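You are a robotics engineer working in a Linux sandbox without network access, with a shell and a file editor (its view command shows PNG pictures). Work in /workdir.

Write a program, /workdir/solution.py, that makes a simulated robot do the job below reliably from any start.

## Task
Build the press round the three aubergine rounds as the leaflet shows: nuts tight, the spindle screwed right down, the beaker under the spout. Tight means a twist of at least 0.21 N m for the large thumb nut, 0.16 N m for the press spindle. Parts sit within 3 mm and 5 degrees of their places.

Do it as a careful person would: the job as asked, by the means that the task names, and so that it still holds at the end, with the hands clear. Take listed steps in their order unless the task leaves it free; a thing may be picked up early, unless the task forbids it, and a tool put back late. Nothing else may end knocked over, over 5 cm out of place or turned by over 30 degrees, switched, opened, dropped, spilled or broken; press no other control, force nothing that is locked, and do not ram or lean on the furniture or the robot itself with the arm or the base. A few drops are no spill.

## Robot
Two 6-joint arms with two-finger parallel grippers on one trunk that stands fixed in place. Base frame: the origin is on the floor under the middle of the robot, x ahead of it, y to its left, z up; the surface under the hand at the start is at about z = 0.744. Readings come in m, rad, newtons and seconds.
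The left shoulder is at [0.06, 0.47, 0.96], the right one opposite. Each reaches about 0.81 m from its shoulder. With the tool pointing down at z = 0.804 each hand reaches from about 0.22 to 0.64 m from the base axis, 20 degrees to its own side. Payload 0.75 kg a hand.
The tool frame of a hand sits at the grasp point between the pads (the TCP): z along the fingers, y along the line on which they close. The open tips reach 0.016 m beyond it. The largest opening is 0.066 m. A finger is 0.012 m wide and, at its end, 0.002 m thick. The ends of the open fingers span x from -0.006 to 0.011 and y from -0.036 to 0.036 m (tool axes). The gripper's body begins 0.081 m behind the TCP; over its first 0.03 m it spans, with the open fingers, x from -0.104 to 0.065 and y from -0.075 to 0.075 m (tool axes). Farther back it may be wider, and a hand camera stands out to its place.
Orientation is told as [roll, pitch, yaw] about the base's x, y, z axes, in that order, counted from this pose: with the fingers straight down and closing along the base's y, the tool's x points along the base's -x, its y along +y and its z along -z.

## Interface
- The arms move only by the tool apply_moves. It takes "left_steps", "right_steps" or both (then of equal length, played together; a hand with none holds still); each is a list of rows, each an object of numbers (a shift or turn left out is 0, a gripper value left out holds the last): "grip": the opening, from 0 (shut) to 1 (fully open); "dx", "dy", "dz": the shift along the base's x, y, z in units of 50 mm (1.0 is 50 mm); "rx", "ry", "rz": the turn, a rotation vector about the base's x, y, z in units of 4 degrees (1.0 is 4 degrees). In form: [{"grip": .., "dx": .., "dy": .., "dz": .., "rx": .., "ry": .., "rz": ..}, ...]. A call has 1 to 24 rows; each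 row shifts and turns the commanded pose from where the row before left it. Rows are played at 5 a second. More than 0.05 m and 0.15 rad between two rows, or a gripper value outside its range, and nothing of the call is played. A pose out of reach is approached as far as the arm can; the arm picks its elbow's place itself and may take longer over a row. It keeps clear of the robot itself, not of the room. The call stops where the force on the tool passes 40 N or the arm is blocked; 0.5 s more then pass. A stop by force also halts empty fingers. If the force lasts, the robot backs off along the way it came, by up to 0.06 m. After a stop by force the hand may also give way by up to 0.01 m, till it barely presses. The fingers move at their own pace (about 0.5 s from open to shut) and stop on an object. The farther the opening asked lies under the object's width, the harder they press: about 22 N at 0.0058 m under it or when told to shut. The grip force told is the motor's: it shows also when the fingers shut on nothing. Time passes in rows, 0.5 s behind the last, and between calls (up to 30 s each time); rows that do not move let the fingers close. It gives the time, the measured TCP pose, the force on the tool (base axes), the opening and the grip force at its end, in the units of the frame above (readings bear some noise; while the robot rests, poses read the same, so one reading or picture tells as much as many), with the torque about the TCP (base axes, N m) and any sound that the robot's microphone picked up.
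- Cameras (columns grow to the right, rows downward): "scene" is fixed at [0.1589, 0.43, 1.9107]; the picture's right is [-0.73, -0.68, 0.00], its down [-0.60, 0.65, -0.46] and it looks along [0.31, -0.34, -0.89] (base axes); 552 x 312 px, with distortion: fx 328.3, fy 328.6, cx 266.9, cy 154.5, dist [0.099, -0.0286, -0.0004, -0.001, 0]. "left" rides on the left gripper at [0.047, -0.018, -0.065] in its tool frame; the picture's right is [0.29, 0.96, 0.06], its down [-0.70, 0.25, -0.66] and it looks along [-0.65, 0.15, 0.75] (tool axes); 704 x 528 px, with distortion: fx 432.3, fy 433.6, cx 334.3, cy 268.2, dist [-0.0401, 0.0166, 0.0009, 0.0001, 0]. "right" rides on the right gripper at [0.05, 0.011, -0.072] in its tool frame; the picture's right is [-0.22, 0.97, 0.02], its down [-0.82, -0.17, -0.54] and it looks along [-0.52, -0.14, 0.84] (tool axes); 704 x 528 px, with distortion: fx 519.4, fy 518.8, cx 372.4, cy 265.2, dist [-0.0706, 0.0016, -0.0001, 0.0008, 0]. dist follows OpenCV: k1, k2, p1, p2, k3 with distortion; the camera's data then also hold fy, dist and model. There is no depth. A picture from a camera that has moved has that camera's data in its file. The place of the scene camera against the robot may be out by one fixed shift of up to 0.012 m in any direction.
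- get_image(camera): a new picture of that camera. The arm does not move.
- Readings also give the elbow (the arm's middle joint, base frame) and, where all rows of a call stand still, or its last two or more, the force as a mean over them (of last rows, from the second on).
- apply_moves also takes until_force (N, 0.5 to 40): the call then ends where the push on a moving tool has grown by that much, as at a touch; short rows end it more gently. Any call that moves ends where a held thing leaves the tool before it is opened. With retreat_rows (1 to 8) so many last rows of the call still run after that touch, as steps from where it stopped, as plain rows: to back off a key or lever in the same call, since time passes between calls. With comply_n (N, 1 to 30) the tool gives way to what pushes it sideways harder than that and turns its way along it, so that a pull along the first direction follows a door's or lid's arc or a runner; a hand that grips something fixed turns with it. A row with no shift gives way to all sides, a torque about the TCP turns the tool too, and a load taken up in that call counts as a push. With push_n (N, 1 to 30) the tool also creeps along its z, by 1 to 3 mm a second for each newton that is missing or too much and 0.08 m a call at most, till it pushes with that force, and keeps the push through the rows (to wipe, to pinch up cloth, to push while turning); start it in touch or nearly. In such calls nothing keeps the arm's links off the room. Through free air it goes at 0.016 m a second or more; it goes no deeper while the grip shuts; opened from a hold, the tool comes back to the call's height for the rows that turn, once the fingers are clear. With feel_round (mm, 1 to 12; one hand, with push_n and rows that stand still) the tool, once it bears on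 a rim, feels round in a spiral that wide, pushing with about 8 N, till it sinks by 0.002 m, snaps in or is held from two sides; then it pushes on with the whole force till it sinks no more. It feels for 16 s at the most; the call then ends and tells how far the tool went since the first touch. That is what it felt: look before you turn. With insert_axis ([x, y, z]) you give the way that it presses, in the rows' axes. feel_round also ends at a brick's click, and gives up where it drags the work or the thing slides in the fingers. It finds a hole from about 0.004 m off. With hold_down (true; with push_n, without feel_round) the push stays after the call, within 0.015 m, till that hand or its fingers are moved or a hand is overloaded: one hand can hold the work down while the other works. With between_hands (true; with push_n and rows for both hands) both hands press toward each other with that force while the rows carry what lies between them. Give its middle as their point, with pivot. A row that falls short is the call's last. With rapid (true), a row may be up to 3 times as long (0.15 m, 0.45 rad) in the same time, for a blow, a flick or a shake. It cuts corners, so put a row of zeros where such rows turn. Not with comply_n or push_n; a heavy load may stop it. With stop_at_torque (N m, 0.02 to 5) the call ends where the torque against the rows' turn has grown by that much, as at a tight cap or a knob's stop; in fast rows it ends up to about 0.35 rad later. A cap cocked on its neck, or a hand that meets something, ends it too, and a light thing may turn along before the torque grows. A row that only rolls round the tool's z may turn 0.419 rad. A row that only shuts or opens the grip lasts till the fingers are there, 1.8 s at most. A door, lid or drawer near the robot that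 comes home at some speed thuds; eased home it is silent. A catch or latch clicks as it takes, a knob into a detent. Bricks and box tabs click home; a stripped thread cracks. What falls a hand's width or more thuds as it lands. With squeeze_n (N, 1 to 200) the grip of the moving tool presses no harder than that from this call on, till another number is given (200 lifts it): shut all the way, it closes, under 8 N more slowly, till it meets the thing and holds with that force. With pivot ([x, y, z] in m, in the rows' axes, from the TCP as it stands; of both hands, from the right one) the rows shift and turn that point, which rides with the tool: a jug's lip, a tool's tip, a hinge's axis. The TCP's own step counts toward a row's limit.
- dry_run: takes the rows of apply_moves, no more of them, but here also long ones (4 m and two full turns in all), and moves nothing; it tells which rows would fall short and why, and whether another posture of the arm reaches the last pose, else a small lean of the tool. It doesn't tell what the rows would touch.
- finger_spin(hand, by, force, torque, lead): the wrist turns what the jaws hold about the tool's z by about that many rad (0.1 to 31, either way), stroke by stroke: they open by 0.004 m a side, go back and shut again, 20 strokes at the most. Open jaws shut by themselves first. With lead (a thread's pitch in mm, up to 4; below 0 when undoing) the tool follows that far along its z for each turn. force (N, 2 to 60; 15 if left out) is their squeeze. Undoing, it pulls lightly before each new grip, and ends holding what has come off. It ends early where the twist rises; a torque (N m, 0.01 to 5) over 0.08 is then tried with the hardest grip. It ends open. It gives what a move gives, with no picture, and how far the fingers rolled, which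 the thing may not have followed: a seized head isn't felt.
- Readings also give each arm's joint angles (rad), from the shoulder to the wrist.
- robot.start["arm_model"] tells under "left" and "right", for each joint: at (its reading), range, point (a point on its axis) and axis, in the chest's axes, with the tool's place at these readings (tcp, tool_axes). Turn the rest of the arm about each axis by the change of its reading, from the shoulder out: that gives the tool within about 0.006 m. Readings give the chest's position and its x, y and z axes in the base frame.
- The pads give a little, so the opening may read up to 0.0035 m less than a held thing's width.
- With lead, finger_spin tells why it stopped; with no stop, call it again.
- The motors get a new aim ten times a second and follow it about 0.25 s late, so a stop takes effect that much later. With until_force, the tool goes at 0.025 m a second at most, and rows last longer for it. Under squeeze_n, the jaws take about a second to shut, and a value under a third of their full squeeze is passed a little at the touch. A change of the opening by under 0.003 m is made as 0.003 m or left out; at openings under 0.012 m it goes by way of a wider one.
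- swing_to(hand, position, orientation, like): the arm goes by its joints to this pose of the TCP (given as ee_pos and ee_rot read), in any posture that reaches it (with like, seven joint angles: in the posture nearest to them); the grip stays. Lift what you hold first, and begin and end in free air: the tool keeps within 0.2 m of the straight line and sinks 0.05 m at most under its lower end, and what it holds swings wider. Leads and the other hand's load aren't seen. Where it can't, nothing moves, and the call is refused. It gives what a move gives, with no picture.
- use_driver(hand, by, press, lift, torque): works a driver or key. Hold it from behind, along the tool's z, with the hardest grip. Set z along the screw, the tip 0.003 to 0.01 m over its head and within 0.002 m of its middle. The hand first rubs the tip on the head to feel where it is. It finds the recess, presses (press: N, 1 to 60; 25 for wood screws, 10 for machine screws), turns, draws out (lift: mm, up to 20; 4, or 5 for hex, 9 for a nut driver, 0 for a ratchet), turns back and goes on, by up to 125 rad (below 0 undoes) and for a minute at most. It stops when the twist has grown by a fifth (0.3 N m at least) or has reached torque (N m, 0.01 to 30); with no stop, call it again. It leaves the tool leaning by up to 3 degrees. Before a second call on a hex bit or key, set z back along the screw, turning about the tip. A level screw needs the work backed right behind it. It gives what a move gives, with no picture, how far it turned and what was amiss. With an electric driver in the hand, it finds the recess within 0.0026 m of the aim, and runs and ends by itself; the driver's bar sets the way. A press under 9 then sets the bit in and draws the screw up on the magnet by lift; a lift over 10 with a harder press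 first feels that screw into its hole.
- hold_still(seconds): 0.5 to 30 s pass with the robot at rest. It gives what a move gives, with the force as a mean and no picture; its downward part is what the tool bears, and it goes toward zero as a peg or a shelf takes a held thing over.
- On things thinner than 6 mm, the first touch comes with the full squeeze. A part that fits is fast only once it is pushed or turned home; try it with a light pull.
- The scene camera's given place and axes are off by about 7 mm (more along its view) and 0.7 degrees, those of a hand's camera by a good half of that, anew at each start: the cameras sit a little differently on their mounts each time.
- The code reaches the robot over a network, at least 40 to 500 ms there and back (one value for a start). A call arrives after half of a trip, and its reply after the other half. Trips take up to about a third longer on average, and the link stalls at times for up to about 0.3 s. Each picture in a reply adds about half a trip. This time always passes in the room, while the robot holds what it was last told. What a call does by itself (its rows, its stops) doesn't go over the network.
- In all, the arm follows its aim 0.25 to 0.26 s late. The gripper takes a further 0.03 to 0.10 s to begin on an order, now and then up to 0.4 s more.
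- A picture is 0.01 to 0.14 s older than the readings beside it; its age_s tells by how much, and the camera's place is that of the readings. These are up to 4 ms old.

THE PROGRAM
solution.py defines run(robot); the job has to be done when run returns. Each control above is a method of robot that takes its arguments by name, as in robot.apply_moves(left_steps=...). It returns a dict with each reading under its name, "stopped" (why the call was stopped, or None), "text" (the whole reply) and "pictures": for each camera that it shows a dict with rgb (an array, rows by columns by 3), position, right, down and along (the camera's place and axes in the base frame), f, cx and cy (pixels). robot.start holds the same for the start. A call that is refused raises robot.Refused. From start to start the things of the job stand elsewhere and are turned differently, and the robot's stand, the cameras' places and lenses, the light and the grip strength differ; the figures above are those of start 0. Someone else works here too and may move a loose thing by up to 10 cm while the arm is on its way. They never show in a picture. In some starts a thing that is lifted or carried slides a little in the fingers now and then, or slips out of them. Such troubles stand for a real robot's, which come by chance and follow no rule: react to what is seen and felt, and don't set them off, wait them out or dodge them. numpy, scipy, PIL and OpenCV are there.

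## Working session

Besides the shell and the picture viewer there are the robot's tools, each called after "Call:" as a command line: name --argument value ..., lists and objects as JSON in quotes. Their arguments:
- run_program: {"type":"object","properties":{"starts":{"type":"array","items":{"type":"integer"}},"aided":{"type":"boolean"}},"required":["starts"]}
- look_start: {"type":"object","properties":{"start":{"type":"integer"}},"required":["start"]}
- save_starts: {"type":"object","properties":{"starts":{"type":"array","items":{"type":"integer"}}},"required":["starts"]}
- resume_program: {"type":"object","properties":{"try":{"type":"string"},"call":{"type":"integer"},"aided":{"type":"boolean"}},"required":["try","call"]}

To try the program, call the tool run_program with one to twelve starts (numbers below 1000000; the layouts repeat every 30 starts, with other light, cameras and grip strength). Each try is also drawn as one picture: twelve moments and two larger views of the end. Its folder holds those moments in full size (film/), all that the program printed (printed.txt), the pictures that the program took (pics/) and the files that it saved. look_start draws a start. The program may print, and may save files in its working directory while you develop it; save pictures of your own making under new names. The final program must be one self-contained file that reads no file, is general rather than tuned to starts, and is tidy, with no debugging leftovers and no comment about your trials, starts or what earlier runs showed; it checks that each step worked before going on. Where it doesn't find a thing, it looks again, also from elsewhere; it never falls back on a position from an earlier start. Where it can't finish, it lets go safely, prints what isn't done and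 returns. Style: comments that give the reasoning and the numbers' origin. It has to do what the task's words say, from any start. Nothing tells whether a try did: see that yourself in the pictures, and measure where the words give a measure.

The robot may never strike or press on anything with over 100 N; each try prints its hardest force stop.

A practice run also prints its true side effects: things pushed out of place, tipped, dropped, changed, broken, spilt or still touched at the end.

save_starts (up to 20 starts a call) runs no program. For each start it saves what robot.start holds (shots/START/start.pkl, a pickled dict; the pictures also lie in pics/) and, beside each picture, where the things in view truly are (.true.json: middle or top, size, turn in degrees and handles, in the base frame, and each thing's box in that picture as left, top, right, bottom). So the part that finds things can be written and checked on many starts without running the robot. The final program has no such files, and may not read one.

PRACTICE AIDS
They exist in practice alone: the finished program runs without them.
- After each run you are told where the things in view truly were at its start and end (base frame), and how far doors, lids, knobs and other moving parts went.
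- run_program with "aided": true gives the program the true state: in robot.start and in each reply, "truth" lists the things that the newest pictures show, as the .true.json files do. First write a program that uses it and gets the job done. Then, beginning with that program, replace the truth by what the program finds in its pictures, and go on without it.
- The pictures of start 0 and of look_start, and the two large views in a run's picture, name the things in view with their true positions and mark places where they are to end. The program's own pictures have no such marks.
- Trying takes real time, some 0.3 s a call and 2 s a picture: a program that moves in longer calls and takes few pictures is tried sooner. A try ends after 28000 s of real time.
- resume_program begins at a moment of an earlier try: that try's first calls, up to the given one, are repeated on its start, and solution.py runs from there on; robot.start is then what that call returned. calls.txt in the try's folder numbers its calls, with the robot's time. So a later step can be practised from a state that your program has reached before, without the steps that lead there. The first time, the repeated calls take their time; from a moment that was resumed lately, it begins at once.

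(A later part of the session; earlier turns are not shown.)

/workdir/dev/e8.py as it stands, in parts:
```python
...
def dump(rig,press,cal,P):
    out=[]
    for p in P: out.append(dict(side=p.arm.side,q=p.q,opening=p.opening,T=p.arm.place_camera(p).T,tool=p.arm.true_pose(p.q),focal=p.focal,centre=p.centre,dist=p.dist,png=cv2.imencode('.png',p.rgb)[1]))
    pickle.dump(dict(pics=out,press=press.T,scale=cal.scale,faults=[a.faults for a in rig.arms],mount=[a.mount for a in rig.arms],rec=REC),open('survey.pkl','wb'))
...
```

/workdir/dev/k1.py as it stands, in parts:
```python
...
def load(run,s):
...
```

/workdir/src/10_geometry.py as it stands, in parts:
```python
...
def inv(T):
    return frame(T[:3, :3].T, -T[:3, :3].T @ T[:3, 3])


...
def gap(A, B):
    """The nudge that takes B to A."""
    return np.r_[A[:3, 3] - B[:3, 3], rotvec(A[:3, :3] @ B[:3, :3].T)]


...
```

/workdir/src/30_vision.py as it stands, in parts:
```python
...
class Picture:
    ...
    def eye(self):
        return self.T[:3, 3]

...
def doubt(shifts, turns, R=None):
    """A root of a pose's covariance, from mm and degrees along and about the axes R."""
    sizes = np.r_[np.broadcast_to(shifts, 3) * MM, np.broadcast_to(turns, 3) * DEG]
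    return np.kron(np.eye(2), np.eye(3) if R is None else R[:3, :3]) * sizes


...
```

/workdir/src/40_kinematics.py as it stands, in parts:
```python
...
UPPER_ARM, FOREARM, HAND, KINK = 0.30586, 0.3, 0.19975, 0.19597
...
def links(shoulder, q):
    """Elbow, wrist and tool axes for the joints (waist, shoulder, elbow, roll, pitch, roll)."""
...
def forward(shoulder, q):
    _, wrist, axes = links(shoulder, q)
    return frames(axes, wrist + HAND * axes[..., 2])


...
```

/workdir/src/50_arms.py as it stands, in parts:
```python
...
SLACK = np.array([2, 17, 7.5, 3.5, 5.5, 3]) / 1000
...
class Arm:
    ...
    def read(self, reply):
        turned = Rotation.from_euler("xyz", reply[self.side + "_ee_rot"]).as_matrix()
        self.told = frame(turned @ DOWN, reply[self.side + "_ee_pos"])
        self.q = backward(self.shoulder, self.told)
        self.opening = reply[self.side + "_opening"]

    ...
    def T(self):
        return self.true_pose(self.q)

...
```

Call:
run_program --starts '[0,3,6,9,10,13,14,22]' --aided true

```text
start 0: the program ran to its end; ended at 134 s after 65 calls; force stops 0; side effects: none; picture: runs/014_start0/film.png
truly, at the start (base frame, m): aubergine round middle [0.483, -0.12, 0.764], turned -15.0 degrees; aubergine round middle [0.494, -0.216, 0.764], turned -85.0 degrees; aubergine round middle [0.502, -0.3, 0.764], turned -85.0 degrees; post sleeve middle [0.552, -0.322, 0.779], turned 158.0 degrees; post sleeve middle [0.656, -0.395, 0.768], turned 140.0 degrees; press hoop middle [0.688, -0.216, 0.762], turned -90.0 degrees; press stave middle [0.455, 0.201, 0.803], turned 95.0 degrees; press stave middle [0.45, 0.257, 0.803], turned 95.0 degrees; press stave middle [0.42, 0.312, 0.803], turned 110.0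 degrees; press stave middle [0.44, 0.37, 0.803], turned -85.0 degrees; press stave middle [0.496, 0.212, 0.803], turned 90.0 degrees; press stave middle [0.54, 0.253, 0.803], turned 114.0 degrees; press stave middle [0.508, 0.319, 0.803], turned 92.0 degrees; press stave middle [0.525, 0.376, 0.803], turned 103.0 degrees; pressing plate middle [0.571, -0.185, 0.774], turned 66.0 degrees; press crossbar middle [0.614, 0.328, 0.763], turned -85.0 degrees
truly, at the end (base frame, m): aubergine round middle [0.483, -0.12, 0.764], turned -15.0 degrees; aubergine round middle [0.494, -0.216, 0.764], turned -85.0 degrees; aubergine round middle [0.502, -0.3, 0.764], turned -85.0 degrees; post sleeve middle [0.552, -0.322, 0.779], turned 158.0 degrees; post sleeve middle [0.656, -0.395, 0.768], turned 140.0 degrees; press hoop middle [0.688, -0.216, 0.762], turned -90.0 degrees; press stave middle [0.455, 0.201, 0.803], turned 95.0 degrees; press stave middle [0.45, 0.257, 0.803], turned 95.0 degrees; press stave middle [0.42, 0.312, 0.803], turned 110.0 degrees; press stave middle [0.44, 0.37, 0.803], turned -85.0 degrees; press stave middle [0.496, 0.212, 0.803], turned 90.0 degrees; press stave middle [0.54, 0.253, 0.803], turned 114.0 degrees; press stave middle [0.508, 0.319, 0.803], turned 92.0 degrees; press stave middle [0.525, 0.376, 0.803], turned 103.0 degrees; pressing plate middle [0.571, -0.185, 0.774], turned 66.0 degrees; press crossbar middle [0.614, 0.328, 0.763], turned -85.0 degrees

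start 3: the program ran to its end; ended at 128 s after 64 calls; force stops 0; side effects: none; picture: runs/014_start3/film.png
truly, at the start (base frame, m): aubergine round middle [0.445, -0.079, 0.75], turned -20.0 degrees; aubergine round middle [0.475, -0.165, 0.75], turned -86.0 degrees; aubergine round middle [0.481, -0.249, 0.75], turned -86.0 degrees; post sleeve middle [0.522, -0.29, 0.765], turned 12.0 degrees; post sleeve middle [0.574, -0.366, 0.742], turned -1.0 degrees; press hoop middle [0.698, -0.244, 0.748], turned 83.0 degrees; press stave middle [0.445, 0.252, 0.788], turned 94.0 degrees; press stave middle [0.441, 0.308, 0.788], turned 94.0 degrees; press stave middle [0.417, 0.342, 0.788], turned 99.0 degrees; press stave middle [0.433, 0.42, 0.788], turned -86.0 degrees; press stave middle [0.484, 0.257, 0.788], turned 88.0 degrees; press stave middle [0.504, 0.313, 0.788], turned 96.0 degrees; press stave middle [0.5, 0.369, 0.788], turned 94.0 degrees; press stave middle [0.497, 0.425, 0.788], turned 94.0 degrees; pressing plate middle [0.58, -0.158, 0.76], turned 32.0 degrees; press crossbar middle [0.587, 0.352, 0.749], turned 68.0 degrees
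truly, at the end (base frame, m): aubergine round middle [0.475, -0.165, 0.75], turned -86.0 degrees; aubergine round middle [0.481, -0.249, 0.75], turned -86.0 degrees; post sleeve middle [0.522, -0.29, 0.765], turned 12.0 degrees; post sleeve middle [0.574, -0.366, 0.742], turned -1.0 degrees; press hoop middle [0.698, -0.244, 0.748], turned 83.0 degrees; press stave middle [0.445, 0.252, 0.788], turned 94.0 degrees; press stave middle [0.441, 0.308, 0.788], turned 94.0 degrees; press stave middle [0.417, 0.342, 0.788], turned 99.0 degrees; press stave middle [0.433, 0.42, 0.788], turned -86.0 degrees; press stave middle [0.484, 0.257, 0.788], turned 88.0 degrees; press stave middle [0.504, 0.313, 0.788], turned 96.0 degrees; press stave middle [0.5, 0.369, 0.788], turned 94.0 degrees; press stave middle [0.497, 0.425, 0.788], turned 94.0 degrees; pressing plate middle [0.58, -0.158, 0.76], turned 32.0 degrees; press crossbar middle [0.587, 0.352, 0.749], turned 68.0 degrees; drip beaker middle [0.568, -0.078, 0.759], turned 26.0 degrees

start 6: the program ran to its end; ended at 140 s after 67 calls; force stops 0; side effects: none; picture: runs/014_start6/film.png
truly, at the start (base frame, m): aubergine round middle [0.432, -0.162, 0.758], turned -76.0 degrees; aubergine round middle [0.459, -0.217, 0.758], turned -92.0 degrees; aubergine round middle [0.456, -0.3, 0.758], turned -92.0 degrees; post sleeve middle [0.594, -0.297, 0.773], turned 178.0 degrees; post sleeve middle [0.515, -0.301, 0.773], turned -2.0 degrees; press hoop middle [0.654, -0.23, 0.756], turned 99.0 degrees; press stave middle [0.474, 0.193, 0.796], turned 88.0 degrees; press stave middle [0.476, 0.249, 0.796], turned 88.0 degrees; press stave middle [0.478, 0.304, 0.796], turned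 89.0 degrees; press stave middle [0.481, 0.359, 0.796], turned -92.0 degrees; press stave middle [0.537, 0.191, 0.796], turned -90.0 degrees; press stave middle [0.517, 0.234, 0.796], turned 94.0 degrees; press stave middle [0.52, 0.295, 0.796], turned 95.0 degrees; press stave middle [0.543, 0.357, 0.796], turned 88.0 degrees; pressing plate middle [0.532, -0.232, 0.768], turned 11.0 degrees; press crossbar middle [0.599, 0.452, 0.755], turned 109.0 degrees
truly, at the end (base frame, m): aubergine round middle [0.432, -0.162, 0.758], turned -76.0 degrees; aubergine round middle [0.459, -0.217, 0.758], turned -92.0 degrees; aubergine round middle [0.456, -0.3, 0.758], turned -92.0 degrees; post sleeve middle [0.594, -0.297, 0.773], turned 178.0 degrees; post sleeve middle [0.515, -0.301, 0.773], turned -2.0 degrees; press hoop middle [0.654, -0.23, 0.756], turned 99.0 degrees; press stave middle [0.474, 0.193, 0.796], turned 88.0 degrees; press stave middle [0.476, 0.249, 0.796], turned 88.0 degrees; press stave middle [0.478, 0.304, 0.796], turned 89.0 degrees; press stave middle [0.481, 0.359, 0.796], turned -92.0 degrees; press stave middle [0.537, 0.191, 0.796], turned -90.0 degrees; press stave middle [0.517, 0.234, 0.796], turned 94.0 degrees; press stave middle [0.52, 0.295, 0.796], turned 95.0 degrees; press stave middle [0.543, 0.357, 0.796], turned 88.0 degrees; pressing plate middle [0.532, -0.232, 0.768], turned 11.0 degrees; press crossbar middle [0.599, 0.452, 0.755], turned 109.0 degrees

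start 9: the program ran to its end; ended at 139 s after 64 calls; force stops 0; side effects: none; picture: runs/014_start9/film.png
truly, at the start (base frame, m): aubergine round middle [0.497, -0.119, 0.759], turned 82.0 degrees; aubergine round middle [0.478, -0.222, 0.759], turned -89.0 degrees; aubergine round middle [0.479, -0.306, 0.759], turned -89.0 degrees; post sleeve middle [0.607, -0.398, 0.763], turned 93.0 degrees; post sleeve middle [0.688, -0.377, 0.774], turned -105.0 degrees; press hoop middle [0.678, -0.251, 0.757], turned -66.0 degrees; press stave middle [0.473, 0.191, 0.797], turned 94.0 degrees; press stave middle [0.448, 0.237, 0.797], turned 94.0 degrees; press stave middle [0.496, 0.293, 0.797], turned 75.0 degrees; press stave middle [0.471, 0.359, 0.797], turned -89.0 degrees; press stave middle [0.512, 0.205, 0.797], turned 83.0 degrees; press stave middle [0.536, 0.248, 0.797], turned 91.0 degrees; press stave middle [0.535, 0.303, 0.797], turned 91.0 degrees; press stave middle [0.535, 0.359, 0.797], turned 91.0 degrees; pressing plate middle [0.56, -0.229, 0.769], turned 28.0 degrees; press crossbar middle [0.615, 0.465, 0.752], turned -9.0 degrees
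truly, at the end (base frame, m): aubergine round middle [0.497, -0.119, 0.759], turned 82.0 degrees; aubergine round middle [0.478, -0.222, 0.759], turned -89.0 degrees; aubergine round middle [0.479, -0.306, 0.759], turned -89.0 degrees; post sleeve middle [0.607, -0.398, 0.763], turned 93.0 degrees; post sleeve middle [0.688, -0.377, 0.774], turned -105.0 degrees; press hoop middle [0.678, -0.251, 0.757], turned -66.0 degrees; press stave middle [0.473, 0.191, 0.797], turned 94.0 degrees; press stave middle [0.448, 0.237, 0.797], turned 94.0 degrees; press stave middle [0.496, 0.293, 0.797], turned 75.0 degrees; press stave middle [0.471, 0.359, 0.797], turned -89.0 degrees; press stave middle [0.512, 0.205, 0.797], turned 83.0 degrees; press stave middle [0.536, 0.248, 0.797], turned 91.0 degrees; press stave middle [0.535, 0.303, 0.797], turned 91.0 degrees; press stave middle [0.535, 0.359, 0.797], turned 91.0 degrees; pressing plate middle [0.56, -0.229, 0.769], turned 28.0 degrees; press crossbar middle [0.615, 0.465, 0.752], turned -9.0 degrees

start 10: the program ran to its end; ended at 143 s after 66 calls; force stops 0; side effects: none; picture: runs/014_start10/film.png
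truly, at the start (base frame, m): aubergine round middle [0.483, -0.172, 0.767], turned -38.0 degrees; aubergine round middle [0.477, -0.246, 0.767], turned -91.0 degrees; aubergine round middle [0.475, -0.334, 0.767], turned -91.0 degrees; post sleeve middle [0.528, -0.359, 0.782], turned -147.0 degrees; post sleeve middle [0.577, -0.417, 0.782], turned -11.0 degrees; press hoop middle [0.709, -0.254, 0.765], turned -53.0 degrees; press stave middle [0.484, 0.188, 0.807], turned 89.0 degrees; press stave middle [0.485, 0.246, 0.807], turned 86.0 degrees; press stave middle [0.487, 0.305, 0.807], turned 89.0 degrees; press stave middle [0.488, 0.363, 0.807], turned -91.0 degrees; press stave middle [0.55, 0.186, 0.807], turned 89.0 degrees; press stave middle [0.528, 0.227, 0.807], turned -104.0 degrees; press stave middle [0.553, 0.303, 0.807], turned 87.0 degrees; press stave middle [0.554, 0.362, 0.807], turned 89.0 degrees; pressing plate middle [0.576, -0.259, 0.777], turned 44.0 degrees; press crossbar middle [0.641, 0.285, 0.766], turned -95.0 degrees
truly, at the end (base frame, m): aubergine round middle [0.483, -0.172, 0.767], turned -38.0 degrees; aubergine round middle [0.477, -0.246, 0.767], turned -91.0 degrees; aubergine round middle [0.475, -0.334, 0.767], turned -91.0 degrees; post sleeve middle [0.528, -0.359, 0.782], turned -147.0 degrees; post sleeve middle [0.577, -0.417, 0.782], turned -11.0 degrees; press hoop middle [0.709, -0.254, 0.765], turned -53.0 degrees; press stave middle [0.484, 0.188, 0.807], turned 89.0 degrees; press stave middle [0.485, 0.246, 0.807], turned 86.0 degrees; press stave middle [0.487, 0.305, 0.807], turned 89.0 degrees; press stave middle [0.488, 0.363, 0.807], turned -91.0 degrees; press stave middle [0.55, 0.186,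 0.807], turned 89.0 degrees; press stave middle [0.528, 0.227, 0.807], turned -104.0 degrees; press stave middle [0.553, 0.303, 0.807], turned 87.0 degrees; press stave middle [0.554, 0.362, 0.807], turned 89.0 degrees; pressing plate middle [0.576, -0.259, 0.777], turned 44.0 degrees; press crossbar middle [0.641, 0.285, 0.766], turned -95.0 degrees

start 13: the program ran to its end; ended at 144 s after 65 calls; force stops 0; side effects: none; picture: runs/014_start13/film.png
truly, at the start (base frame, m): aubergine round middle [0.437, -0.201, 0.753], turned 158.0 degrees; aubergine round middle [0.465, -0.297, 0.753], turned -87.0 degrees; aubergine round middle [0.469, -0.385, 0.753], turned -87.0 degrees; post sleeve middle [0.654, -0.42, 0.768], turned -47.0 degrees; post sleeve middle [0.542, -0.38, 0.768], turned -48.0 degrees; press hoop middle [0.693, -0.288, 0.751], turned -93.0 degrees; press stave middle [0.44, 0.138, 0.793], turned -89.0 degrees; press stave middle [0.436, 0.197, 0.793], turned 93.0 degrees; press stave middle [0.459, 0.247, 0.793], turned 79.0 degrees; press stave middle [0.43, 0.314, 0.793], turned -87.0 degrees; press stave middle [0.506, 0.142, 0.793], turned 93.0 degrees; press stave middle [0.503, 0.2, 0.793], turned 93.0 degrees; press stave middle [0.5, 0.259, 0.793], turned 93.0 degrees; press stave middle [0.473, 0.323, 0.793], turned 95.0 degrees; pressing plate middle [0.544, -0.298, 0.764], turned 15.0 degrees; press crossbar middle [0.566, 0.418, 0.75], turned -100.0 degrees
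truly, at the end (base frame, m): aubergine round middle [0.437, -0.201, 0.753], turned 158.0 degrees; aubergine round middle [0.465, -0.297, 0.753], turned -87.0 degrees; aubergine round middle [0.469, -0.385, 0.753], turned -87.0 degrees; post sleeve middle [0.654, -0.42, 0.768], turned -47.0 degrees; post sleeve middle [0.542, -0.38, 0.768], turned -48.0 degrees; press hoop middle [0.693, -0.288, 0.751], turned -93.0 degrees; press stave middle [0.44, 0.138, 0.793], turned -89.0 degrees; press stave middle [0.436, 0.197, 0.793], turned 93.0 degrees; press stave middle [0.459, 0.247, 0.793], turned 79.0 degrees; press stave middle [0.43, 0.314, 0.793], turned -87.0 degrees; press stave middle [0.506, 0.142, 0.793], turned 93.0 degrees; press stave middle [0.503, 0.2, 0.793], turned 93.0 degrees; press stave middle [0.5, 0.259, 0.793], turned 93.0 degrees; press stave middle [0.473, 0.323, 0.793], turned 95.0 degrees; pressing plate middle [0.544, -0.298, 0.764], turned 15.0 degrees; press crossbar middle [0.566, 0.418, 0.75], turned -100.0 degrees

start 14: the program ran to its end; ended at 133 s after 65 calls; force stops 0; side effects: none; picture: runs/014_start14/film.png
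truly, at the start (base frame, m): aubergine round middle [0.451, -0.043, 0.765], turned -130.0 degrees; aubergine round middle [0.474, -0.143, 0.765], turned -89.0 degrees; aubergine round middle [0.476, -0.23, 0.765], turned -89.0 degrees; post sleeve middle [0.533, -0.222, 0.78], turned 143.0 degrees; post sleeve middle [0.594, -0.279, 0.78], turned 172.0 degrees; press hoop middle [0.692, -0.151, 0.763], turned -57.0 degrees; press stave middle [0.436, 0.287, 0.804], turned 105.0 degrees; press stave middle [0.464, 0.344, 0.804], turned 91.0 degrees; press stave middle [0.463, 0.402, 0.804], turned 91.0 degrees; press stave middle [0.462, 0.46, 0.804], turned -89.0 degrees; press stave middle [0.53, 0.288, 0.804], turned -90.0 degrees; press stave middle [0.508, 0.335, 0.804], turned 92.0 degrees; press stave middle [0.528, 0.403, 0.804], turned 91.0 degrees; press stave middle [0.549, 0.457, 0.804], turned 99.0 degrees; pressing plate middle [0.573, -0.122, 0.775], turned -10.0 degrees; press crossbar middle [0.624, 0.318, 0.764], turned -70.0 degrees
truly, at the end (base frame, m): aubergine round middle [0.451, -0.043, 0.765], turned -130.0 degrees; aubergine round middle [0.474, -0.143, 0.765], turned -89.0 degrees; aubergine round middle [0.476, -0.23, 0.765], turned -89.0 degrees; post sleeve middle [0.533, -0.222, 0.78], turned 143.0 degrees; post sleeve middle [0.594, -0.279, 0.78], turned 172.0 degrees; press hoop middle [0.692, -0.151, 0.763], turned -57.0 degrees; press stave middle [0.436, 0.287, 0.804], turned 105.0 degrees; press stave middle [0.464, 0.344, 0.804], turned 91.0 degrees; press stave middle [0.463, 0.402, 0.804], turned 91.0 degrees; press stave middle [0.462, 0.46, 0.804], turned -89.0 degrees; press stave middle [0.53, 0.288, 0.804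], turned -90.0 degrees; press stave middle [0.508, 0.335, 0.804], turned 92.0 degrees; press stave middle [0.528, 0.403, 0.804], turned 91.0 degrees; press stave middle [0.549, 0.457, 0.804], turned 99.0 degrees; pressing plate middle [0.573, -0.122, 0.775], turned -10.0 degrees; press crossbar middle [0.624, 0.318, 0.764], turned -70.0 degrees

start 22: the program ran to its end; ended at 136 s after 68 calls; force stops 0; side effects: none; picture: runs/014_start22/film.png
truly, at the start (base frame, m): aubergine round middle [0.424, -0.011, 0.766], turned 153.0 degrees; aubergine round middle [0.453, -0.091, 0.766], turned -83.0 degrees; aubergine round middle [0.463, -0.176, 0.766], turned -83.0 degrees; post sleeve middle [0.597, -0.274, 0.757], turned 9.0 degrees; post sleeve middle [0.664, -0.26, 0.769], turned 176.0 degrees; press hoop middle [0.696, -0.13, 0.764], turned 76.0 degrees; press stave middle [0.402, 0.328, 0.804], turned 97.0 degrees; press stave middle [0.396, 0.384, 0.804], turned 97.0 degrees; press stave middle [0.389, 0.441, 0.804], turned 97.0 degrees; press stave middle [0.382, 0.497, 0.804], turned -83.0 degrees; press stave middle [0.466, 0.335, 0.804], turned 97.0 degrees; press stave middle [0.46, 0.392, 0.804], turned 97.0 degrees; press stave middle [0.428, 0.449, 0.804], turned 93.0 degrees; press stave middle [0.427, 0.495, 0.804], turned 97.0 degrees; pressing plate middle [0.543, -0.06, 0.776], turned 167.0 degrees; press crossbar middle [0.532, 0.422, 0.765], turned -73.0 degrees
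truly, at the end (base frame, m): aubergine round middle [0.424, -0.011, 0.766], turned 153.0 degrees; aubergine round middle [0.453, -0.091, 0.766], turned -83.0 degrees; aubergine round middle [0.463, -0.176, 0.766], turned -83.0 degrees; post sleeve middle [0.597, -0.274, 0.757], turned 9.0 degrees; post sleeve middle [0.664, -0.26, 0.769], turned 176.0 degrees; press hoop middle [0.696, -0.13, 0.764], turned 76.0 degrees; press stave middle [0.402, 0.328, 0.804], turned 97.0 degrees; press stave middle [0.396, 0.384, 0.804], turned 97.0 degrees; press stave middle [0.389, 0.441, 0.804], turned 97.0 degrees; press stave middle [0.382, 0.497, 0.804], turned -83.0 degrees; press stave middle [0.466, 0.335, 0.804], turned 97.0 degrees; press stave middle [0.46, 0.392, 0.804], turned 97.0 degrees; press stave middle [0.428, 0.449, 0.804], turned 93.0 degrees; press stave middle [0.427, 0.495, 0.804], turned 97.0 degrees; pressing plate middle [0.543, -0.06, 0.776], turned 167.0 degrees; press crossbar middle [0.532, 0.422, 0.765], turned -73.0 degrees
```

```bash
cd /workdir && cat runs/014_start0/log.txt && ls runs/014_start0 runs/014_start0/pics | head -80
```

```text
err [ -0.3    -0.2     2.1     2.032 -15.996   4.016]
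err [ -1.9   -1.4    6.2  -10.   -24.    -0.12]
err [ 1.794  2.061 -3.5   10.273  6.89   0.043]
err [-1.796 -1.608 -2.8    0.982  8.285 -3.217]
err [ 0.6   -0.     1.1    1.934  2.798 -0.485]
err [-0.156 -0.162 -3.8    4.448  4.282 -1.977]
err [ 0.172  0.992  1.7   -1.296 -7.55  -0.593]
err [ 0.833 -0.882 -0.1   -2.014  5.204 -1.356]
err [-0.214 -0.501 -1.6    4.574 -3.105 -2.442]
err [ -1.5    -1.      5.3     3.023 -22.997   2.034]
err [ 0.158  0.065 -6.2   -5.706 11.289 -1.589]
err [  0.185  -0.172  -9.9   -16.063   9.069   0.184]
err [ 1.052 -0.139  2.5    3.865 -3.197  3.041]
err [ 0.678  0.514 -0.1   -2.24  -1.376  3.217]
err [-0.928  1.308  0.3    1.65   4.4   -2.29 ]
err [ 0.348 -1.302 -0.1    1.726  7.521 -1.852]
err [-0.749  1.22  -0.5   -4.646 -5.341  3.934]
err [ -3.4     2.6     5.3    -4.974 -26.005   1.935]
agree (np.float64(0.6311299090400623), np.float64(847.3532957105588))
agree (np.float64(0.6748325367737611), np.float64(1083.2353170138804))
agree (np.float64(0.6591038322992078), np.float64(994.0483540152783))
agree (np.float64(0.6318893803241571), np.float64(947.1698657361972))
agree (np.float64(0.6392739073704451), np.float64(881.7762686708659))
agree (np.float64(0.6443367860648662), np.float64(341.0276312206673))
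agree (np.float64(0.6313214860635757), np.float64(547.0546948692675))
agree (np.float64(0.6266253824930066), np.float64(974.1704019804206))
agree (np.float64(0.625263879014857), np.float64(1088.8557912161414))
agree (np.float64(0.6756930053090507), np.float64(906.6894299226253))
agree (np.float64(0.6111875056178601), np.float64(914.9106883353086))
agree (np.float64(0.5802197915244901), np.float64(981.3973175153811))
agree (np.float64(0.642386070809545), np.float64(607.9153498849362))
agree (np.float64(0.6267205831878284), np.float64(805.9595079714668))
[0.761 0.619 0.935 0.489 0.586 1.046 1.244 0.506 0.58  1.443 0.872 0.634 0.814 0.579]
[  9.261  -0.781  -0.296 -14.933   8.937 -29.577   0.001   0.842   0.002   1.708  -1.974   1.482  -0.365   0.133  -0.001  -2.712  -1.174  -0.189]
err [ 1.421  0.713 -5.793  7.799  9.224  1.34 ]
err [-0.423 -0.493 -5.65   2.82  14.777  4.438]
err [-0.411  0.049  1.032 -2.127  2.194 -4.754]
err [ 0.719 -0.148 -0.942  1.652 -1.144 -1.098]
err [-1.536 -0.036 -6.306  4.709 11.581  0.268]
err [-0.477  1.715  1.343 -0.517 -1.024 -4.016]
err [ -1.78   -0.156   6.932  12.213 -28.664   2.433]
[-11.988  -1.502  -3.2    60.247 -10.355   5.176  -0.015  -0.887  -0.018   3.665   0.732  -1.918  -0.34   -0.212   0.173   1.665  -0.476   0.033]
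err [ 0.659 -0.568 -8.279 -8.419 13.92  -5.059]
err [  0.286  -1.79  -10.322  -4.862  22.785   3.825]
err [-0.136  1.576 -1.909 -8.044  5.258 -0.571]
err [ 0.167 -1.025  1.362 -4.774 -4.419 -0.727]
err [-1.443  1.993 -1.296  1.334  6.63  -5.346]
err [-0.151 -1.618  1.488  4.691  1.048 -1.97 ]
err [ -2.702  -1.334   7.168 -11.653 -25.768  -0.968]
runs/014_start0:
calls.txt
film
film.png
log.txt
pics
printed.txt
solution.py
survey.pkl

runs/014_start0/pics:
000_left.json
000_left.png
000_right.json
000_right.png
000_scene.json
000_scene.png
008_scene.json
008_scene.png
011_left.json
011_left.png
013_left.json
013_left.png
016_left.json
016_left.png
018_left.json
018_left.png
021_left.json
021_left.png
023_left.json
023_left.png
026_left.json
026_left.png
031_right.json
031_right.png
033_right.json
033_right.png
036_right.json
036_right.png
038_right.json
038_right.png
041_right.json
041_right.png
043_right.json
043_right.png
046_right.json
046_right.png
051_left.json
051_left.png
053_left.json
053_left.png
056_left.json
056_left.png
058_left.json
058_left.png
061_left.json
061_left.png
063_left.json
063_left.png
069_right.json
069_right.png
071_right.json
071_right.png
074_right.json
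074_right.png
076_right.json
076_right.png
079_right.json
079_right.png
081_right.json
081_right.png
085_scene.json
085_scene.png
```

```bash
cd /workdir && python tile.py tmp/a.png 4 0.68 1 runs/014_start0/pics/0{51,53,56,58,61,63}_left.png runs/014_start0/pics/0{69,71,74,76,79,81}_right.png; cat tile.py
```

```text
import sys,cv2,numpy as np
# usage: tile.py out cols scale [rot] files...
out=sys.argv[1]; cols=int(sys.argv[2]); sc=float(sys.argv[3]); fs=sys.argv[4:]
rot=fs[0]=='rot'
if rot: fs=fs[1:]
ims=[]
for f in fs:
    im=cv2.imread(f)
    if rot: im=im[::-1,::-1].copy()
    im=cv2.resize(im,None,fx=sc,fy=sc,interpolation=cv2.INTER_AREA if sc<1 else cv2.INTER_CUBIC)
    cv2.putText(im,f.split('/')[-1][:-4],(4,14),0,0.5,(0,255,255),1)
    ims.append(im)
h=max(i.shape[0] for i in ims); w=max(i.shape[1] for i in ims)
rows=(len(ims)+cols-1)//cols
o=np.zeros((rows*h,cols*w,3),np.uint8)
for k,i in enumerate(ims): o[k//cols*h:k//cols*h+i.shape[0],k%cols*w:k%cols*w+i.shape[1]]=i
cv2.imwrite(out,o)[ WARN:0@0.005] global loadsave.cpp:275 findDecoder imread_('1'): can't open/read file: check file path/integrity
Traceback (most recent call last):
  File "/workdir/tile.py", line 10, in <module>
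    im=cv2.resize(im,None,fx=sc,fy=sc,interpolation=cv2.INTER_AREA if sc<1 else cv2.INTER_CUBIC)
cv2.error: OpenCV(4.12.0) /io/opencv/modules/imgproc/src/resize.cpp:4208: error: (-215:Assertion failed) !ssize.empty() in function 'resize'
```

View /workdir/tmp/a.png

```text
The path /workdir/tmp/a.png does not exist. Please provide a valid path.
```

```bash
cd /workdir && python tile.py tmp/a.png 4 0.68 rot runs/014_start0/pics/0{51,53,56,58,61,63}_left.png runs/014_start0/pics/0{69,71,74,76,79,81}_right.png
```

```text
(no output)
```

View /workdir/tmp/a.png

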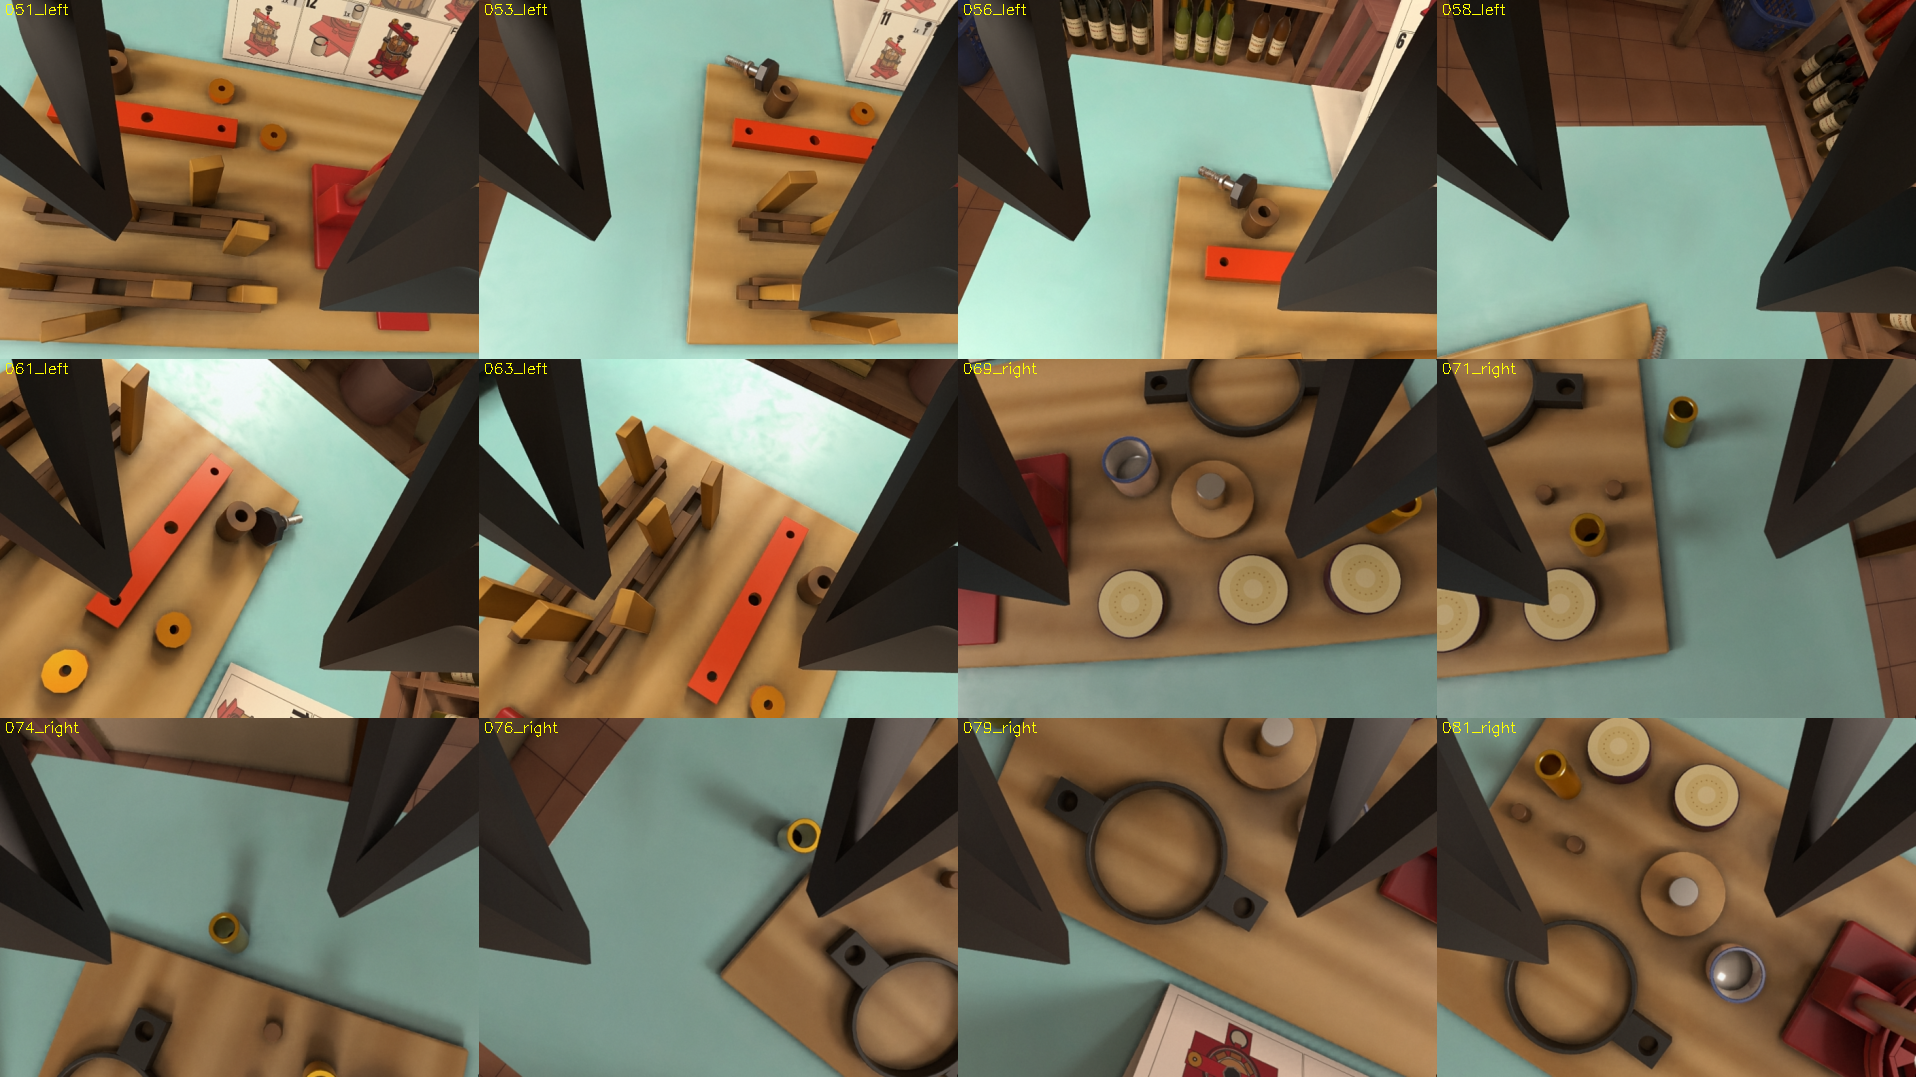

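```bash
cd /workdir && head -c 900 runs/014_start0/calls.txt; echo; cat dev/m2.py
```

```text
1 1.6 s apply_moves
2 4.3 s apply_moves
3 5.9 s apply_moves
4 11.2 s apply_moves
5 12.0 s apply_moves
6 12.0 s get_image
7 17.1 s apply_moves
8 17.1 s get_image
9 19.5 s apply_moves
10 19.5 s get_image
11 22.5 s apply_moves
12 22.6 s get_image
13 25.6 s apply_moves
14 25.6 s get_image
15 29.8 s apply_moves
16 29.8 s get_image
17 32.8 s apply_moves
18 32.9 s get_image
19 37.9 s apply_moves
20 37.9 s get_image
21 42.9 s apply_moves
22 48.2 s apply_moves
23 48.3 s get_image
24 50.9 s apply_moves
25 50.9 s get_image
26 53.9 s apply_moves
27 54.0 s get_image
28 57.4 s apply_moves
29 57.4 s get_image
30 61.4 s apply_moves
31 61.5 s get_image
32 64.4 s apply_moves
33 64.5 s get_image
34 69.5 s apply_moves
35 69.5 s get_image
36 74.7 s apply_moves
37 81.3 s apply_moves
38 81.3 s get_image
39 84.2 s apply_moves
40 84.2 s get_image
41 86.6 s apply_moves
42 86.7 s get_image
43 91.3 s apply_moves
44
import sys,pickle; sys.path.insert(0,'dev')
from v0 import *
np.set_printoptions(precision=4,suppress=True,linewidth=200)
def base(p):
    from types import SimpleNamespace as NS
    p=NS(**p); s=Shape()
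    s.box(-p.fx,p.fx,-p.fy,p.fy,0,p.fz,bev=p.fb)
    s.box(-p.px,-p.fx+.004,-p.py,p.py,0,p.pz,bev=.001)
    s.cyl(p.cr,p.fz,p.t0,top=0,foot=.3,sides=.3)
    s.cyl(p.tr,p.t0,p.t1,bev=.001)
    s.prism(ngon(8,p.oa),p.t1,p.oz,foot=0,sides=0)
    s.box(-p.sx,-p.tr+.002,-p.sy,p.sy,p.s0,p.s1,bev=.0015)
    for k in range(8):
        R=rv([0,0,k*np.pi/4])
        s.line(R@[p.ia,-.013,p.oz],R@[p.ia,.013,p.oz],UP,UP)
        s.line(R@[p.sa,-.013,p.oz],R@[p.sa,.013,p.oz],UP,UP)
        for g in(1,-1): s.line(R@[p.ia+.001,g*p.sw,p.oz],R@[p.sa-.001,g*p.sw,p.oz],UP,UP)
    for g in(1,-1):
        s.box(-p.bx,p.bx,*sorted([g*p.b0,g*p.b1]),p.fz,p.bz,bev=.002,foot=.2)
        s.cyl(p.pr,p.bz,p.z2,(0,g*p.y),bev=.001)
        s.cyl(p.sr,p.z2,p.z1,(0,g*p.y),bev=.001,foot=0)
    return s.done()
par=dict(fx=.06,fy=.1,fz=.01,fb=.002,px=.119,py=.028,pz=.004,cr=.025,t0=.046,t1=.066,tr=.066,oa=.058,oz=.07,sx=.08,sy=.008,s0=.046,s1=.053,ia=.04,sa=.054,sw=.014,bx=.016,b0=.068,b1=.1,bz=.065,pr=.0075,y=.085,z2=.19,z1=.229,sr=.004)
if __name__=='__main__':
  L=pickle.load(open('runs/005_start0/log.pkl','rb'))
  P=[Pic(l['pic']) for l in L]
  for h in('left','right'):
    m=fingermask([p for p,l in zip(P,L) if l['cam']==h])
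    for p,l in zip(P,L):
        if l['cam']==h: p.mask=m
  B=frame(rv([0,0,.045]),[.5547,.031,.756]); views=[]
  def shift(pic,T):
    sh=base(par); idx,u,n,off,w=sample(pic,sh,T,.94,3)
    r=pic.rgb.astype(np.float32); red=cv2.GaussianBlur(np.clip((r[...,0]+10)/(r[...,1]+10)-1.7,0,.5),(0,0),2.5)
    gx=cv2.Sobel(red,-1,1,0); gy=cv2.Sobel(red,-1,0,1); best=(0,)
    for dx in range(-60,61,3):
      for dy in range(-60,61,3):
        v=np.clip(u+[dx,dy],0,[703,527]).astype(int); sc=abs(gx[v[:,1],v[:,0]]*n[:,0]+gy[v[:,1],v[:,0]]*n[:,1]).sum()
        best=max(best,(sc,dx,dy))
    d=np.linalg.norm(put(T,[0,0,.06])-pic.T[:3,3])*.9
    return frame(None,pic.T[:3,:3]@np.r_[np.array(best[1:])/pic.f*d,0])@T
  for k in[4,5,6,7,8,9,10,11,19,20,21]:
    T=B if k<12 else frame(rv([0,0,.1]),[.55,.085,.756])
    views.append([P[k],shift(P[k],shift(P[k],T))])
  devfit(base,par,views,.94,[20]*4+[12]*4+[8]*4,free=False)
  devfit(base,par,views,.94,[8]*6+[5]*8+[3]*8,fixed=['y'])
  mosaic([draw(p,[(base(par),T,.94)]) for p,T in views],4,450,480)
  pickle.dump((par,[T for p,T in views]),open('tmp/base.pkl','wb'))
  for p,T in views: print(T[:3,3],np.degrees(vec(T[:3,:3])))
```

```bash
cd /workdir && cat > dev/l1.py <<'E'
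exec(open('dev/d.py').read())
def Jq(q):
    here=forward(0,q); return np.array([gap(forward(0,q+1e-6*d),here) for d in np.eye(6)]).T/1e-6
def grav(q):
    # d(height)/dq of elbow, wrist, tcp
    def h(q):
        e,w,a=links(0,q); return np.array([e[2],w[2],w[2]+HAND*a[2,2]])
    return np.array([(h(q+1e-6*d)-h(q))/1e-6 for d in np.eye(6)])
D=[]
for f in sorted(glob.glob('runs/014_*/survey.pkl')):
    S=pickle.load(open(f,'rb'))
    for side in('left','right'):
        rec=[r for r in S['rec'] if r[0]==side]
        P=np.diag(np.r_[[0.006]*3,[0.015]*3,0.3*SLACK,0.2*SLACK]**2); cum=np.zeros(6); rows=[]
        for _,aim,q,way,t,sag,slack in rec:
            tj=np.linalg.pinv(Jq(q)); t1=min(t,1)
            rows.append((q,gap(forward(0,aim),forward(0,q))-cum,way,t,tj,grav(q)))
            P+=np.diag(np.r_[[0.0003]*3,[0.0005]*3,0.4*t1*SLACK,0.15*t1*SLACK]**2)
            seen=np.c_[-tj,np.eye(6),np.diag(way)]; sc=tj@doubt(.45,.14); N=sc@sc.T+np.diag((.0005+slack*(way==0))**2)
            K=P@seen.T@np.linalg.inv(seen@P@seen.T+N); ch=K@(aim-q-sag-way*slack); P-=K@seen@P; cum+=ch[:6]
        D.append((f,side,rows))
pickle.dump(D,open('tmp/lag.pkl','wb'))
def feats(q,way,g):
    F=[]
    def one(j,v): x=np.zeros(6); x[j]=v; F.append(x)
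    for j in range(6): one(j,way[j])
    one(1,g[1,0]);one(1,g[1,1]);one(1,g[1,2]); one(2,g[2,1]); one(2,g[2,2]); one(3,g[3,2]); one(4,g[4,2])
    one(1,way[1]*(abs(g[1,1])-.4)); one(2,way[2]*(abs(g[2,2])-.3)); one(1,1); one(2,1)
    return np.array(F).T
A=[];b=[]
for k,(f,side,rows) in enumerate(D):
    for q,e,way,t,tj,g in rows:
        Z=np.zeros((6,6*len(D))); Z[:,6*k:6*k+6]=-tj
        A.append(np.c_[feats(q,way,g),Z]); b.append(tj@e)
A=np.array(A);b=np.array(b); n=A.shape[2]-6*len(D)
x=np.linalg.lstsq(A.reshape(-1,A.shape[2]),b.ravel(),rcond=None)[0]
print(x[:n]*1000); print(x[n:].reshape(-1,6)*1000); r=b-A@x; print(r.std(0)*1000)
print(np.c_[r[:17]*1000,[w[2] for w in D[0][2]]].round(1))
E
python dev/l1.py
```

```text
[  2.1111  16.4221   7.8449   1.8832   2.9687   2.1373  52.312  -25.9769  30.0781  20.9567 -14.3216  34.7938  27.7528  33.7613  -2.59   -11.2427  -5.9847]
[[  1.1794   0.5274   6.2023  12.3056 -14.7701  -0.3894]
 [  0.5361   0.4984   7.6648  15.3385  -9.5205   0.4587]
 [  0.7979  -0.0965   6.8064  13.1944 -16.2241   1.6338]
 [  0.7225  -1.1227   6.6273  13.4803  -8.418   -0.5783]
 [ -0.3208  -0.0653  10.2124 -16.2461 -14.0681   1.0702]
 [  0.2209   0.2228   8.7575   7.5094 -21.6311   0.4718]
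 [  0.2902  -1.158    6.1067 -10.7437 -17.8536  -3.2384]
 [  0.9068   0.3043  10.3968  21.1096 -10.4168   0.3336]
 [  1.5064  -0.191    4.9773  -8.8785 -14.1753   5.3834]
 [  2.7736   3.373    0.8484  20.6179 -16.3755   2.1593]
 [  0.1807   0.1414   7.813  -13.9591 -13.375   -0.5197]
 [ -0.1232  -1.1265   7.7814  13.6253  -5.6667  -1.3259]
 [ -0.1279   0.2558   7.1033 -11.3898 -10.9269   0.0229]
 [  0.7036  -0.5077   9.8844  16.351  -14.7217  -0.8913]
 [  1.0325   0.6568   7.3058 -16.7239 -10.7321  -1.7574]
 [ -0.4226  -0.0765   8.2286  18.0302 -10.4342   1.2176]]
[2.2789 3.8027 5.7924 3.1792 4.6029 3.7078]
[[-0.5  1.5 -1.3 -3.3  0.7 -0.   1.  -1.  -1.   0.   1.   0. ]
 [-1.3 -0.1 -1.8 -0.1  3.4  2.4 -1.  -1.   1.  -1.   1.  -1. ]
 [-2.5  1.5 -4.7 -0.7  1.7 -0.3 -1.   1.  -1.   1.   1.  -1. ]
 [ 1.7 10.  -1.5  2.3 -2.   0.1 -1.  -1.   1.  -1.  -1.  -1. ]
 [-0.8 -2.   6.3  1.2 -6.9 -2.1 -1.   1.  -1.   1.   1.  -1. ]
 [-0.2 -0.7  1.2  1.1 -1.8 -0.1  1.  -1.   1.   1.  -1.   1. ]
 [-1.   3.9 -6.6  1.   5.7 -1.2  1.   1.  -1.  -1.   1.   1. ]
 [-2.3 -2.   4.7  6.3 -1.8 -1.6 -1.   1.  -1.   1.   1.   1. ]
 [ 2.3 -0.2 -1.3 -3.3  1.9 -0.2 -1.  -1.   1.   1.  -1.  -1. ]
 [-2.2 -0.   1.5  3.   1.5  0.8  1.  -1.   1.  -1.   1.   1. ]
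 [-1.1 -2.8  5.2 -0.2  0.4 -0.9 -1.   1.  -1.  -1.   1.  -1. ]
 [ 0.7 -0.4  0.5  1.1 -0.9  7.6  1.  -1.   1.   1.  -1.   1. ]
 [-1.1 -2.6  4.4  2.2 -3.1 -4.8 -1.   1.  -1.   1.   1.  -1. ]
 [ 0.2 -0.1  0.8  0.7  3.  -4.1  1.   1.  -1.  -1.  -1.  -1. ]
 [ 1.   1.8 -1.3 -2.4  0.2  0.1 -1.  -1.   1.   1.  -1.  -1. ]
 [-2.9  3.2 -4.7  1.  -1.2 -4.2  1.  -1.   1.  -1.   1.   1. ]
 [-3.1  0.6 -0.3 -0.3  0.4  0.6  1.  -1.   1.   1.   1.   1. ]]
```

```bash
cd /workdir && cat > dev/l2.py <<'E'
exec(open('dev/d.py').read())
D=pickle.load(open('tmp/lag.pkl','rb'))
def feats(q,way,g):
    F=[]
    def one(j,v): x=np.zeros(6); x[j]=v; F.append(x)
    for j in range(6): one(j,way[j])
    one(1,g[1,0]);one(1,g[1,2]);  one(2,g[2,2]); one(3,g[3,2]); one(4,g[4,2])
    one(1,way[1]*(abs(g[1,1])-.4))
    return np.array(F).T
X=[];R=[]
for k,(f,side,rows) in enumerate(D):
    A=np.array([np.c_[feats(q,way,g),-tj] for q,e,way,t,tj,g in rows]); b=np.array([tj@e for q,e,way,t,tj,g in rows])
    x=np.linalg.lstsq(A.reshape(-1,A.shape[2]),b.ravel(),rcond=None)[0]; r=b-A@x
    print((x*1000).round(0).astype(int),(r.std(0)*1000).round(1)); X.append(x); R+=[np.linalg.pinv(w[4])@rr for w,rr in zip(rows,r)]
print((np.mean(X,0)*1000).round(1));print((np.std(X,0)*1000).round(1)); print(np.std(R,0)*1000)
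E
python dev/l2.py
```

```text
[  2  17   7   2   3   3  39  30  19  22  24  11   1   1   6  13 -13   0] [1.6 2.5 3.3 2.2 2.7 2.6]
[ 2 15  8  0  4  1 10 42 10 53 17 48  0  0  7 14 -7  0] [2.5 2.4 3.9 3.6 3.4 3.6]
[  2  20   6   1   4   3  59  25  25  23  -5  12   1   0   7  14 -15   2] [2.4 2.6 4.  2.5 3.1 3.7]
[ 2 15  7  1  2  1 16 41  8 12 56 38  0 -1  6 13 -6 -1] [1.8 2.7 5.2 2.4 3.5 2.6]
[  2  19   9   1   4   2  19  44   0  42  53  14  -1   0   9 -15 -12   0] [1.5 2.2 5.8 2.5 5.6 3.6]
[  3  14   7  -1   1   2  -8  52   8  89 -60  34  -1   0   8   5 -17   0] [2.  2.7 3.2 2.2 3.8 3.9]
[  3  16   8   2   3   4  10  48   8 -15  34  31  -1  -1   5 -10 -15  -3] [1.8 1.9 4.1 2.3 3.7 3. ]
[  1  29   7   1   1   1 181 -20  -7  17  80 -62   0   0   9  20  -9   1] [1.6 3.2 7.5 2.5 3.6 1.9]
[  2  18   8   2   5   2  39  37  24  58  41  26   1   0   5  -9 -14   5] [2.3 1.7 2.7 3.3 2.5 5.2]
[  2   7   6   4   4   3 -91  71  60  20  -8  88   4   3   0  21 -15   0] [2.2 7.3 8.5 3.1 5.6 4. ]
[  2  16   4   4   2   4  25  42  21  -4  18  31   0   0   8 -13 -13   0] [2.2 2.7 4.3 1.5 3.5 4.3]
[  3  13  10   0   1   0 -30  56   2  78  62  52  -1  -1   6  14  -3  -1] [2.5 3.6 6.8 5.4 4.9 3.4]
[  2  16   7   4   2   2  -6  55   1 -27  37  54  -1   1   6 -10  -8   0] [2.5 3.  4.6 3.8 4.1 4.3]
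[  2  15   8   3   4   3  17  44  13  19  27  36   0  -1   9  16 -13  -1] [1.5 2.6 4.3 2.4 3.6 2.3]
[  2  20   9   3   3   2  56  19  31   3  39  22   2   0   7 -18 -11  -2] [1.8 2.2 4.4 2.6 3.7 3. ]
[ 3 19  5  2  3  3 24 44 15 30 18 32 -1 -1  8 17 -9  1] [2.2 2.9 6.1 2.5 4.8 3.6]
[  2.2  16.9   7.3   1.8   2.9   2.3  22.4  39.3  14.9  26.2  27.   29.2   0.2   0.    6.7   4.4 -11.3   0. ]
[ 0.5  4.4  1.4  1.4  1.1  1.  53.5 19.4 15.2 30.6 31.9 30.   1.3  1.   2.2 13.5  3.7  1.6]
[0.7956 0.8841 1.4344 3.2509 3.3768 2.8629]
```

```bash
cd /workdir && cat > dev/l3.py <<'E'
exec(open('dev/d.py').read())
D=pickle.load(open('tmp/lag.pkl','rb'))
def mk(ver):
  def feats(q,way,g):
    F=[]
    def one(j,v): x=np.zeros(6); x[j]=v; F.append(x)
    for j in range(6): one(j,way[j])
    one(1,g[1,2]);  one(2,g[2,2]); one(3,g[3,2]); one(4,g[4,2])
    one(1,way[1]*(abs(g[1,2])))
    if ver>0: one(1,g[1,0]); one(1,way[1]*g[1,0])
    if ver>1: one(2,way[2]*abs(g[2,2])); one(2,g[2,1]); one(4,way[4]*abs(g[4,2]))
    return np.array(F).T
  return feats
for ver in range(3):
    feats=mk(ver); A=[];b=[]
    for k,(f,side,rows) in enumerate(D):
        for q,e,way,t,tj,g in rows:
            Z=np.zeros((6,6*len(D))); Z[:,6*k:6*k+6]=-tj
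            A.append(np.c_[feats(q,way,g),Z]); b.append(tj@e)
    A=np.array(A);b=np.array(b); n=A.shape[2]-6*len(D)
    x=least_squares(lambda x:(A@x-b).ravel(),np.zeros(A.shape[2]),jac=lambda x:A.reshape(-1,A.shape[2]).copy(),loss='soft_l1',f_scale=.004).x
    r=b-A@x; print((x[:n]*1000).round(1),r.std(0)*1000, np.median(abs(r),0)*1480)
E
python dev/l3.py
```

```text
[ 2.1  1.7  7.6  1.8  2.9  2.2 46.2 16.4 28.  24.8 32.8] [2.2423 4.0311 6.1373 3.1365 4.6362 3.6948] [2.0396 3.0954 4.7256 2.5966 3.7317 3.4248]
[  2.1  10.5   7.6   1.8   2.9   2.2  39.9  16.5  28.1  24.6   9.9  19.3 -20.3] [2.2416 3.8593 6.1371 3.1497 4.6439 3.6869] [2.1209 3.0414 4.5256 2.5737 3.6369 3.4436]
[  2.2  10.5   8.8   1.8   4.4   2.2  40.2  -9.5  30.2  28.8   9.5  19.1 -21.7  -3.5  32.2 -33. ] [2.2407 3.8622 5.9477 3.1447 4.4677 3.6963] [2.033  2.8933 4.6752 2.4766 3.8274 3.3482]
```

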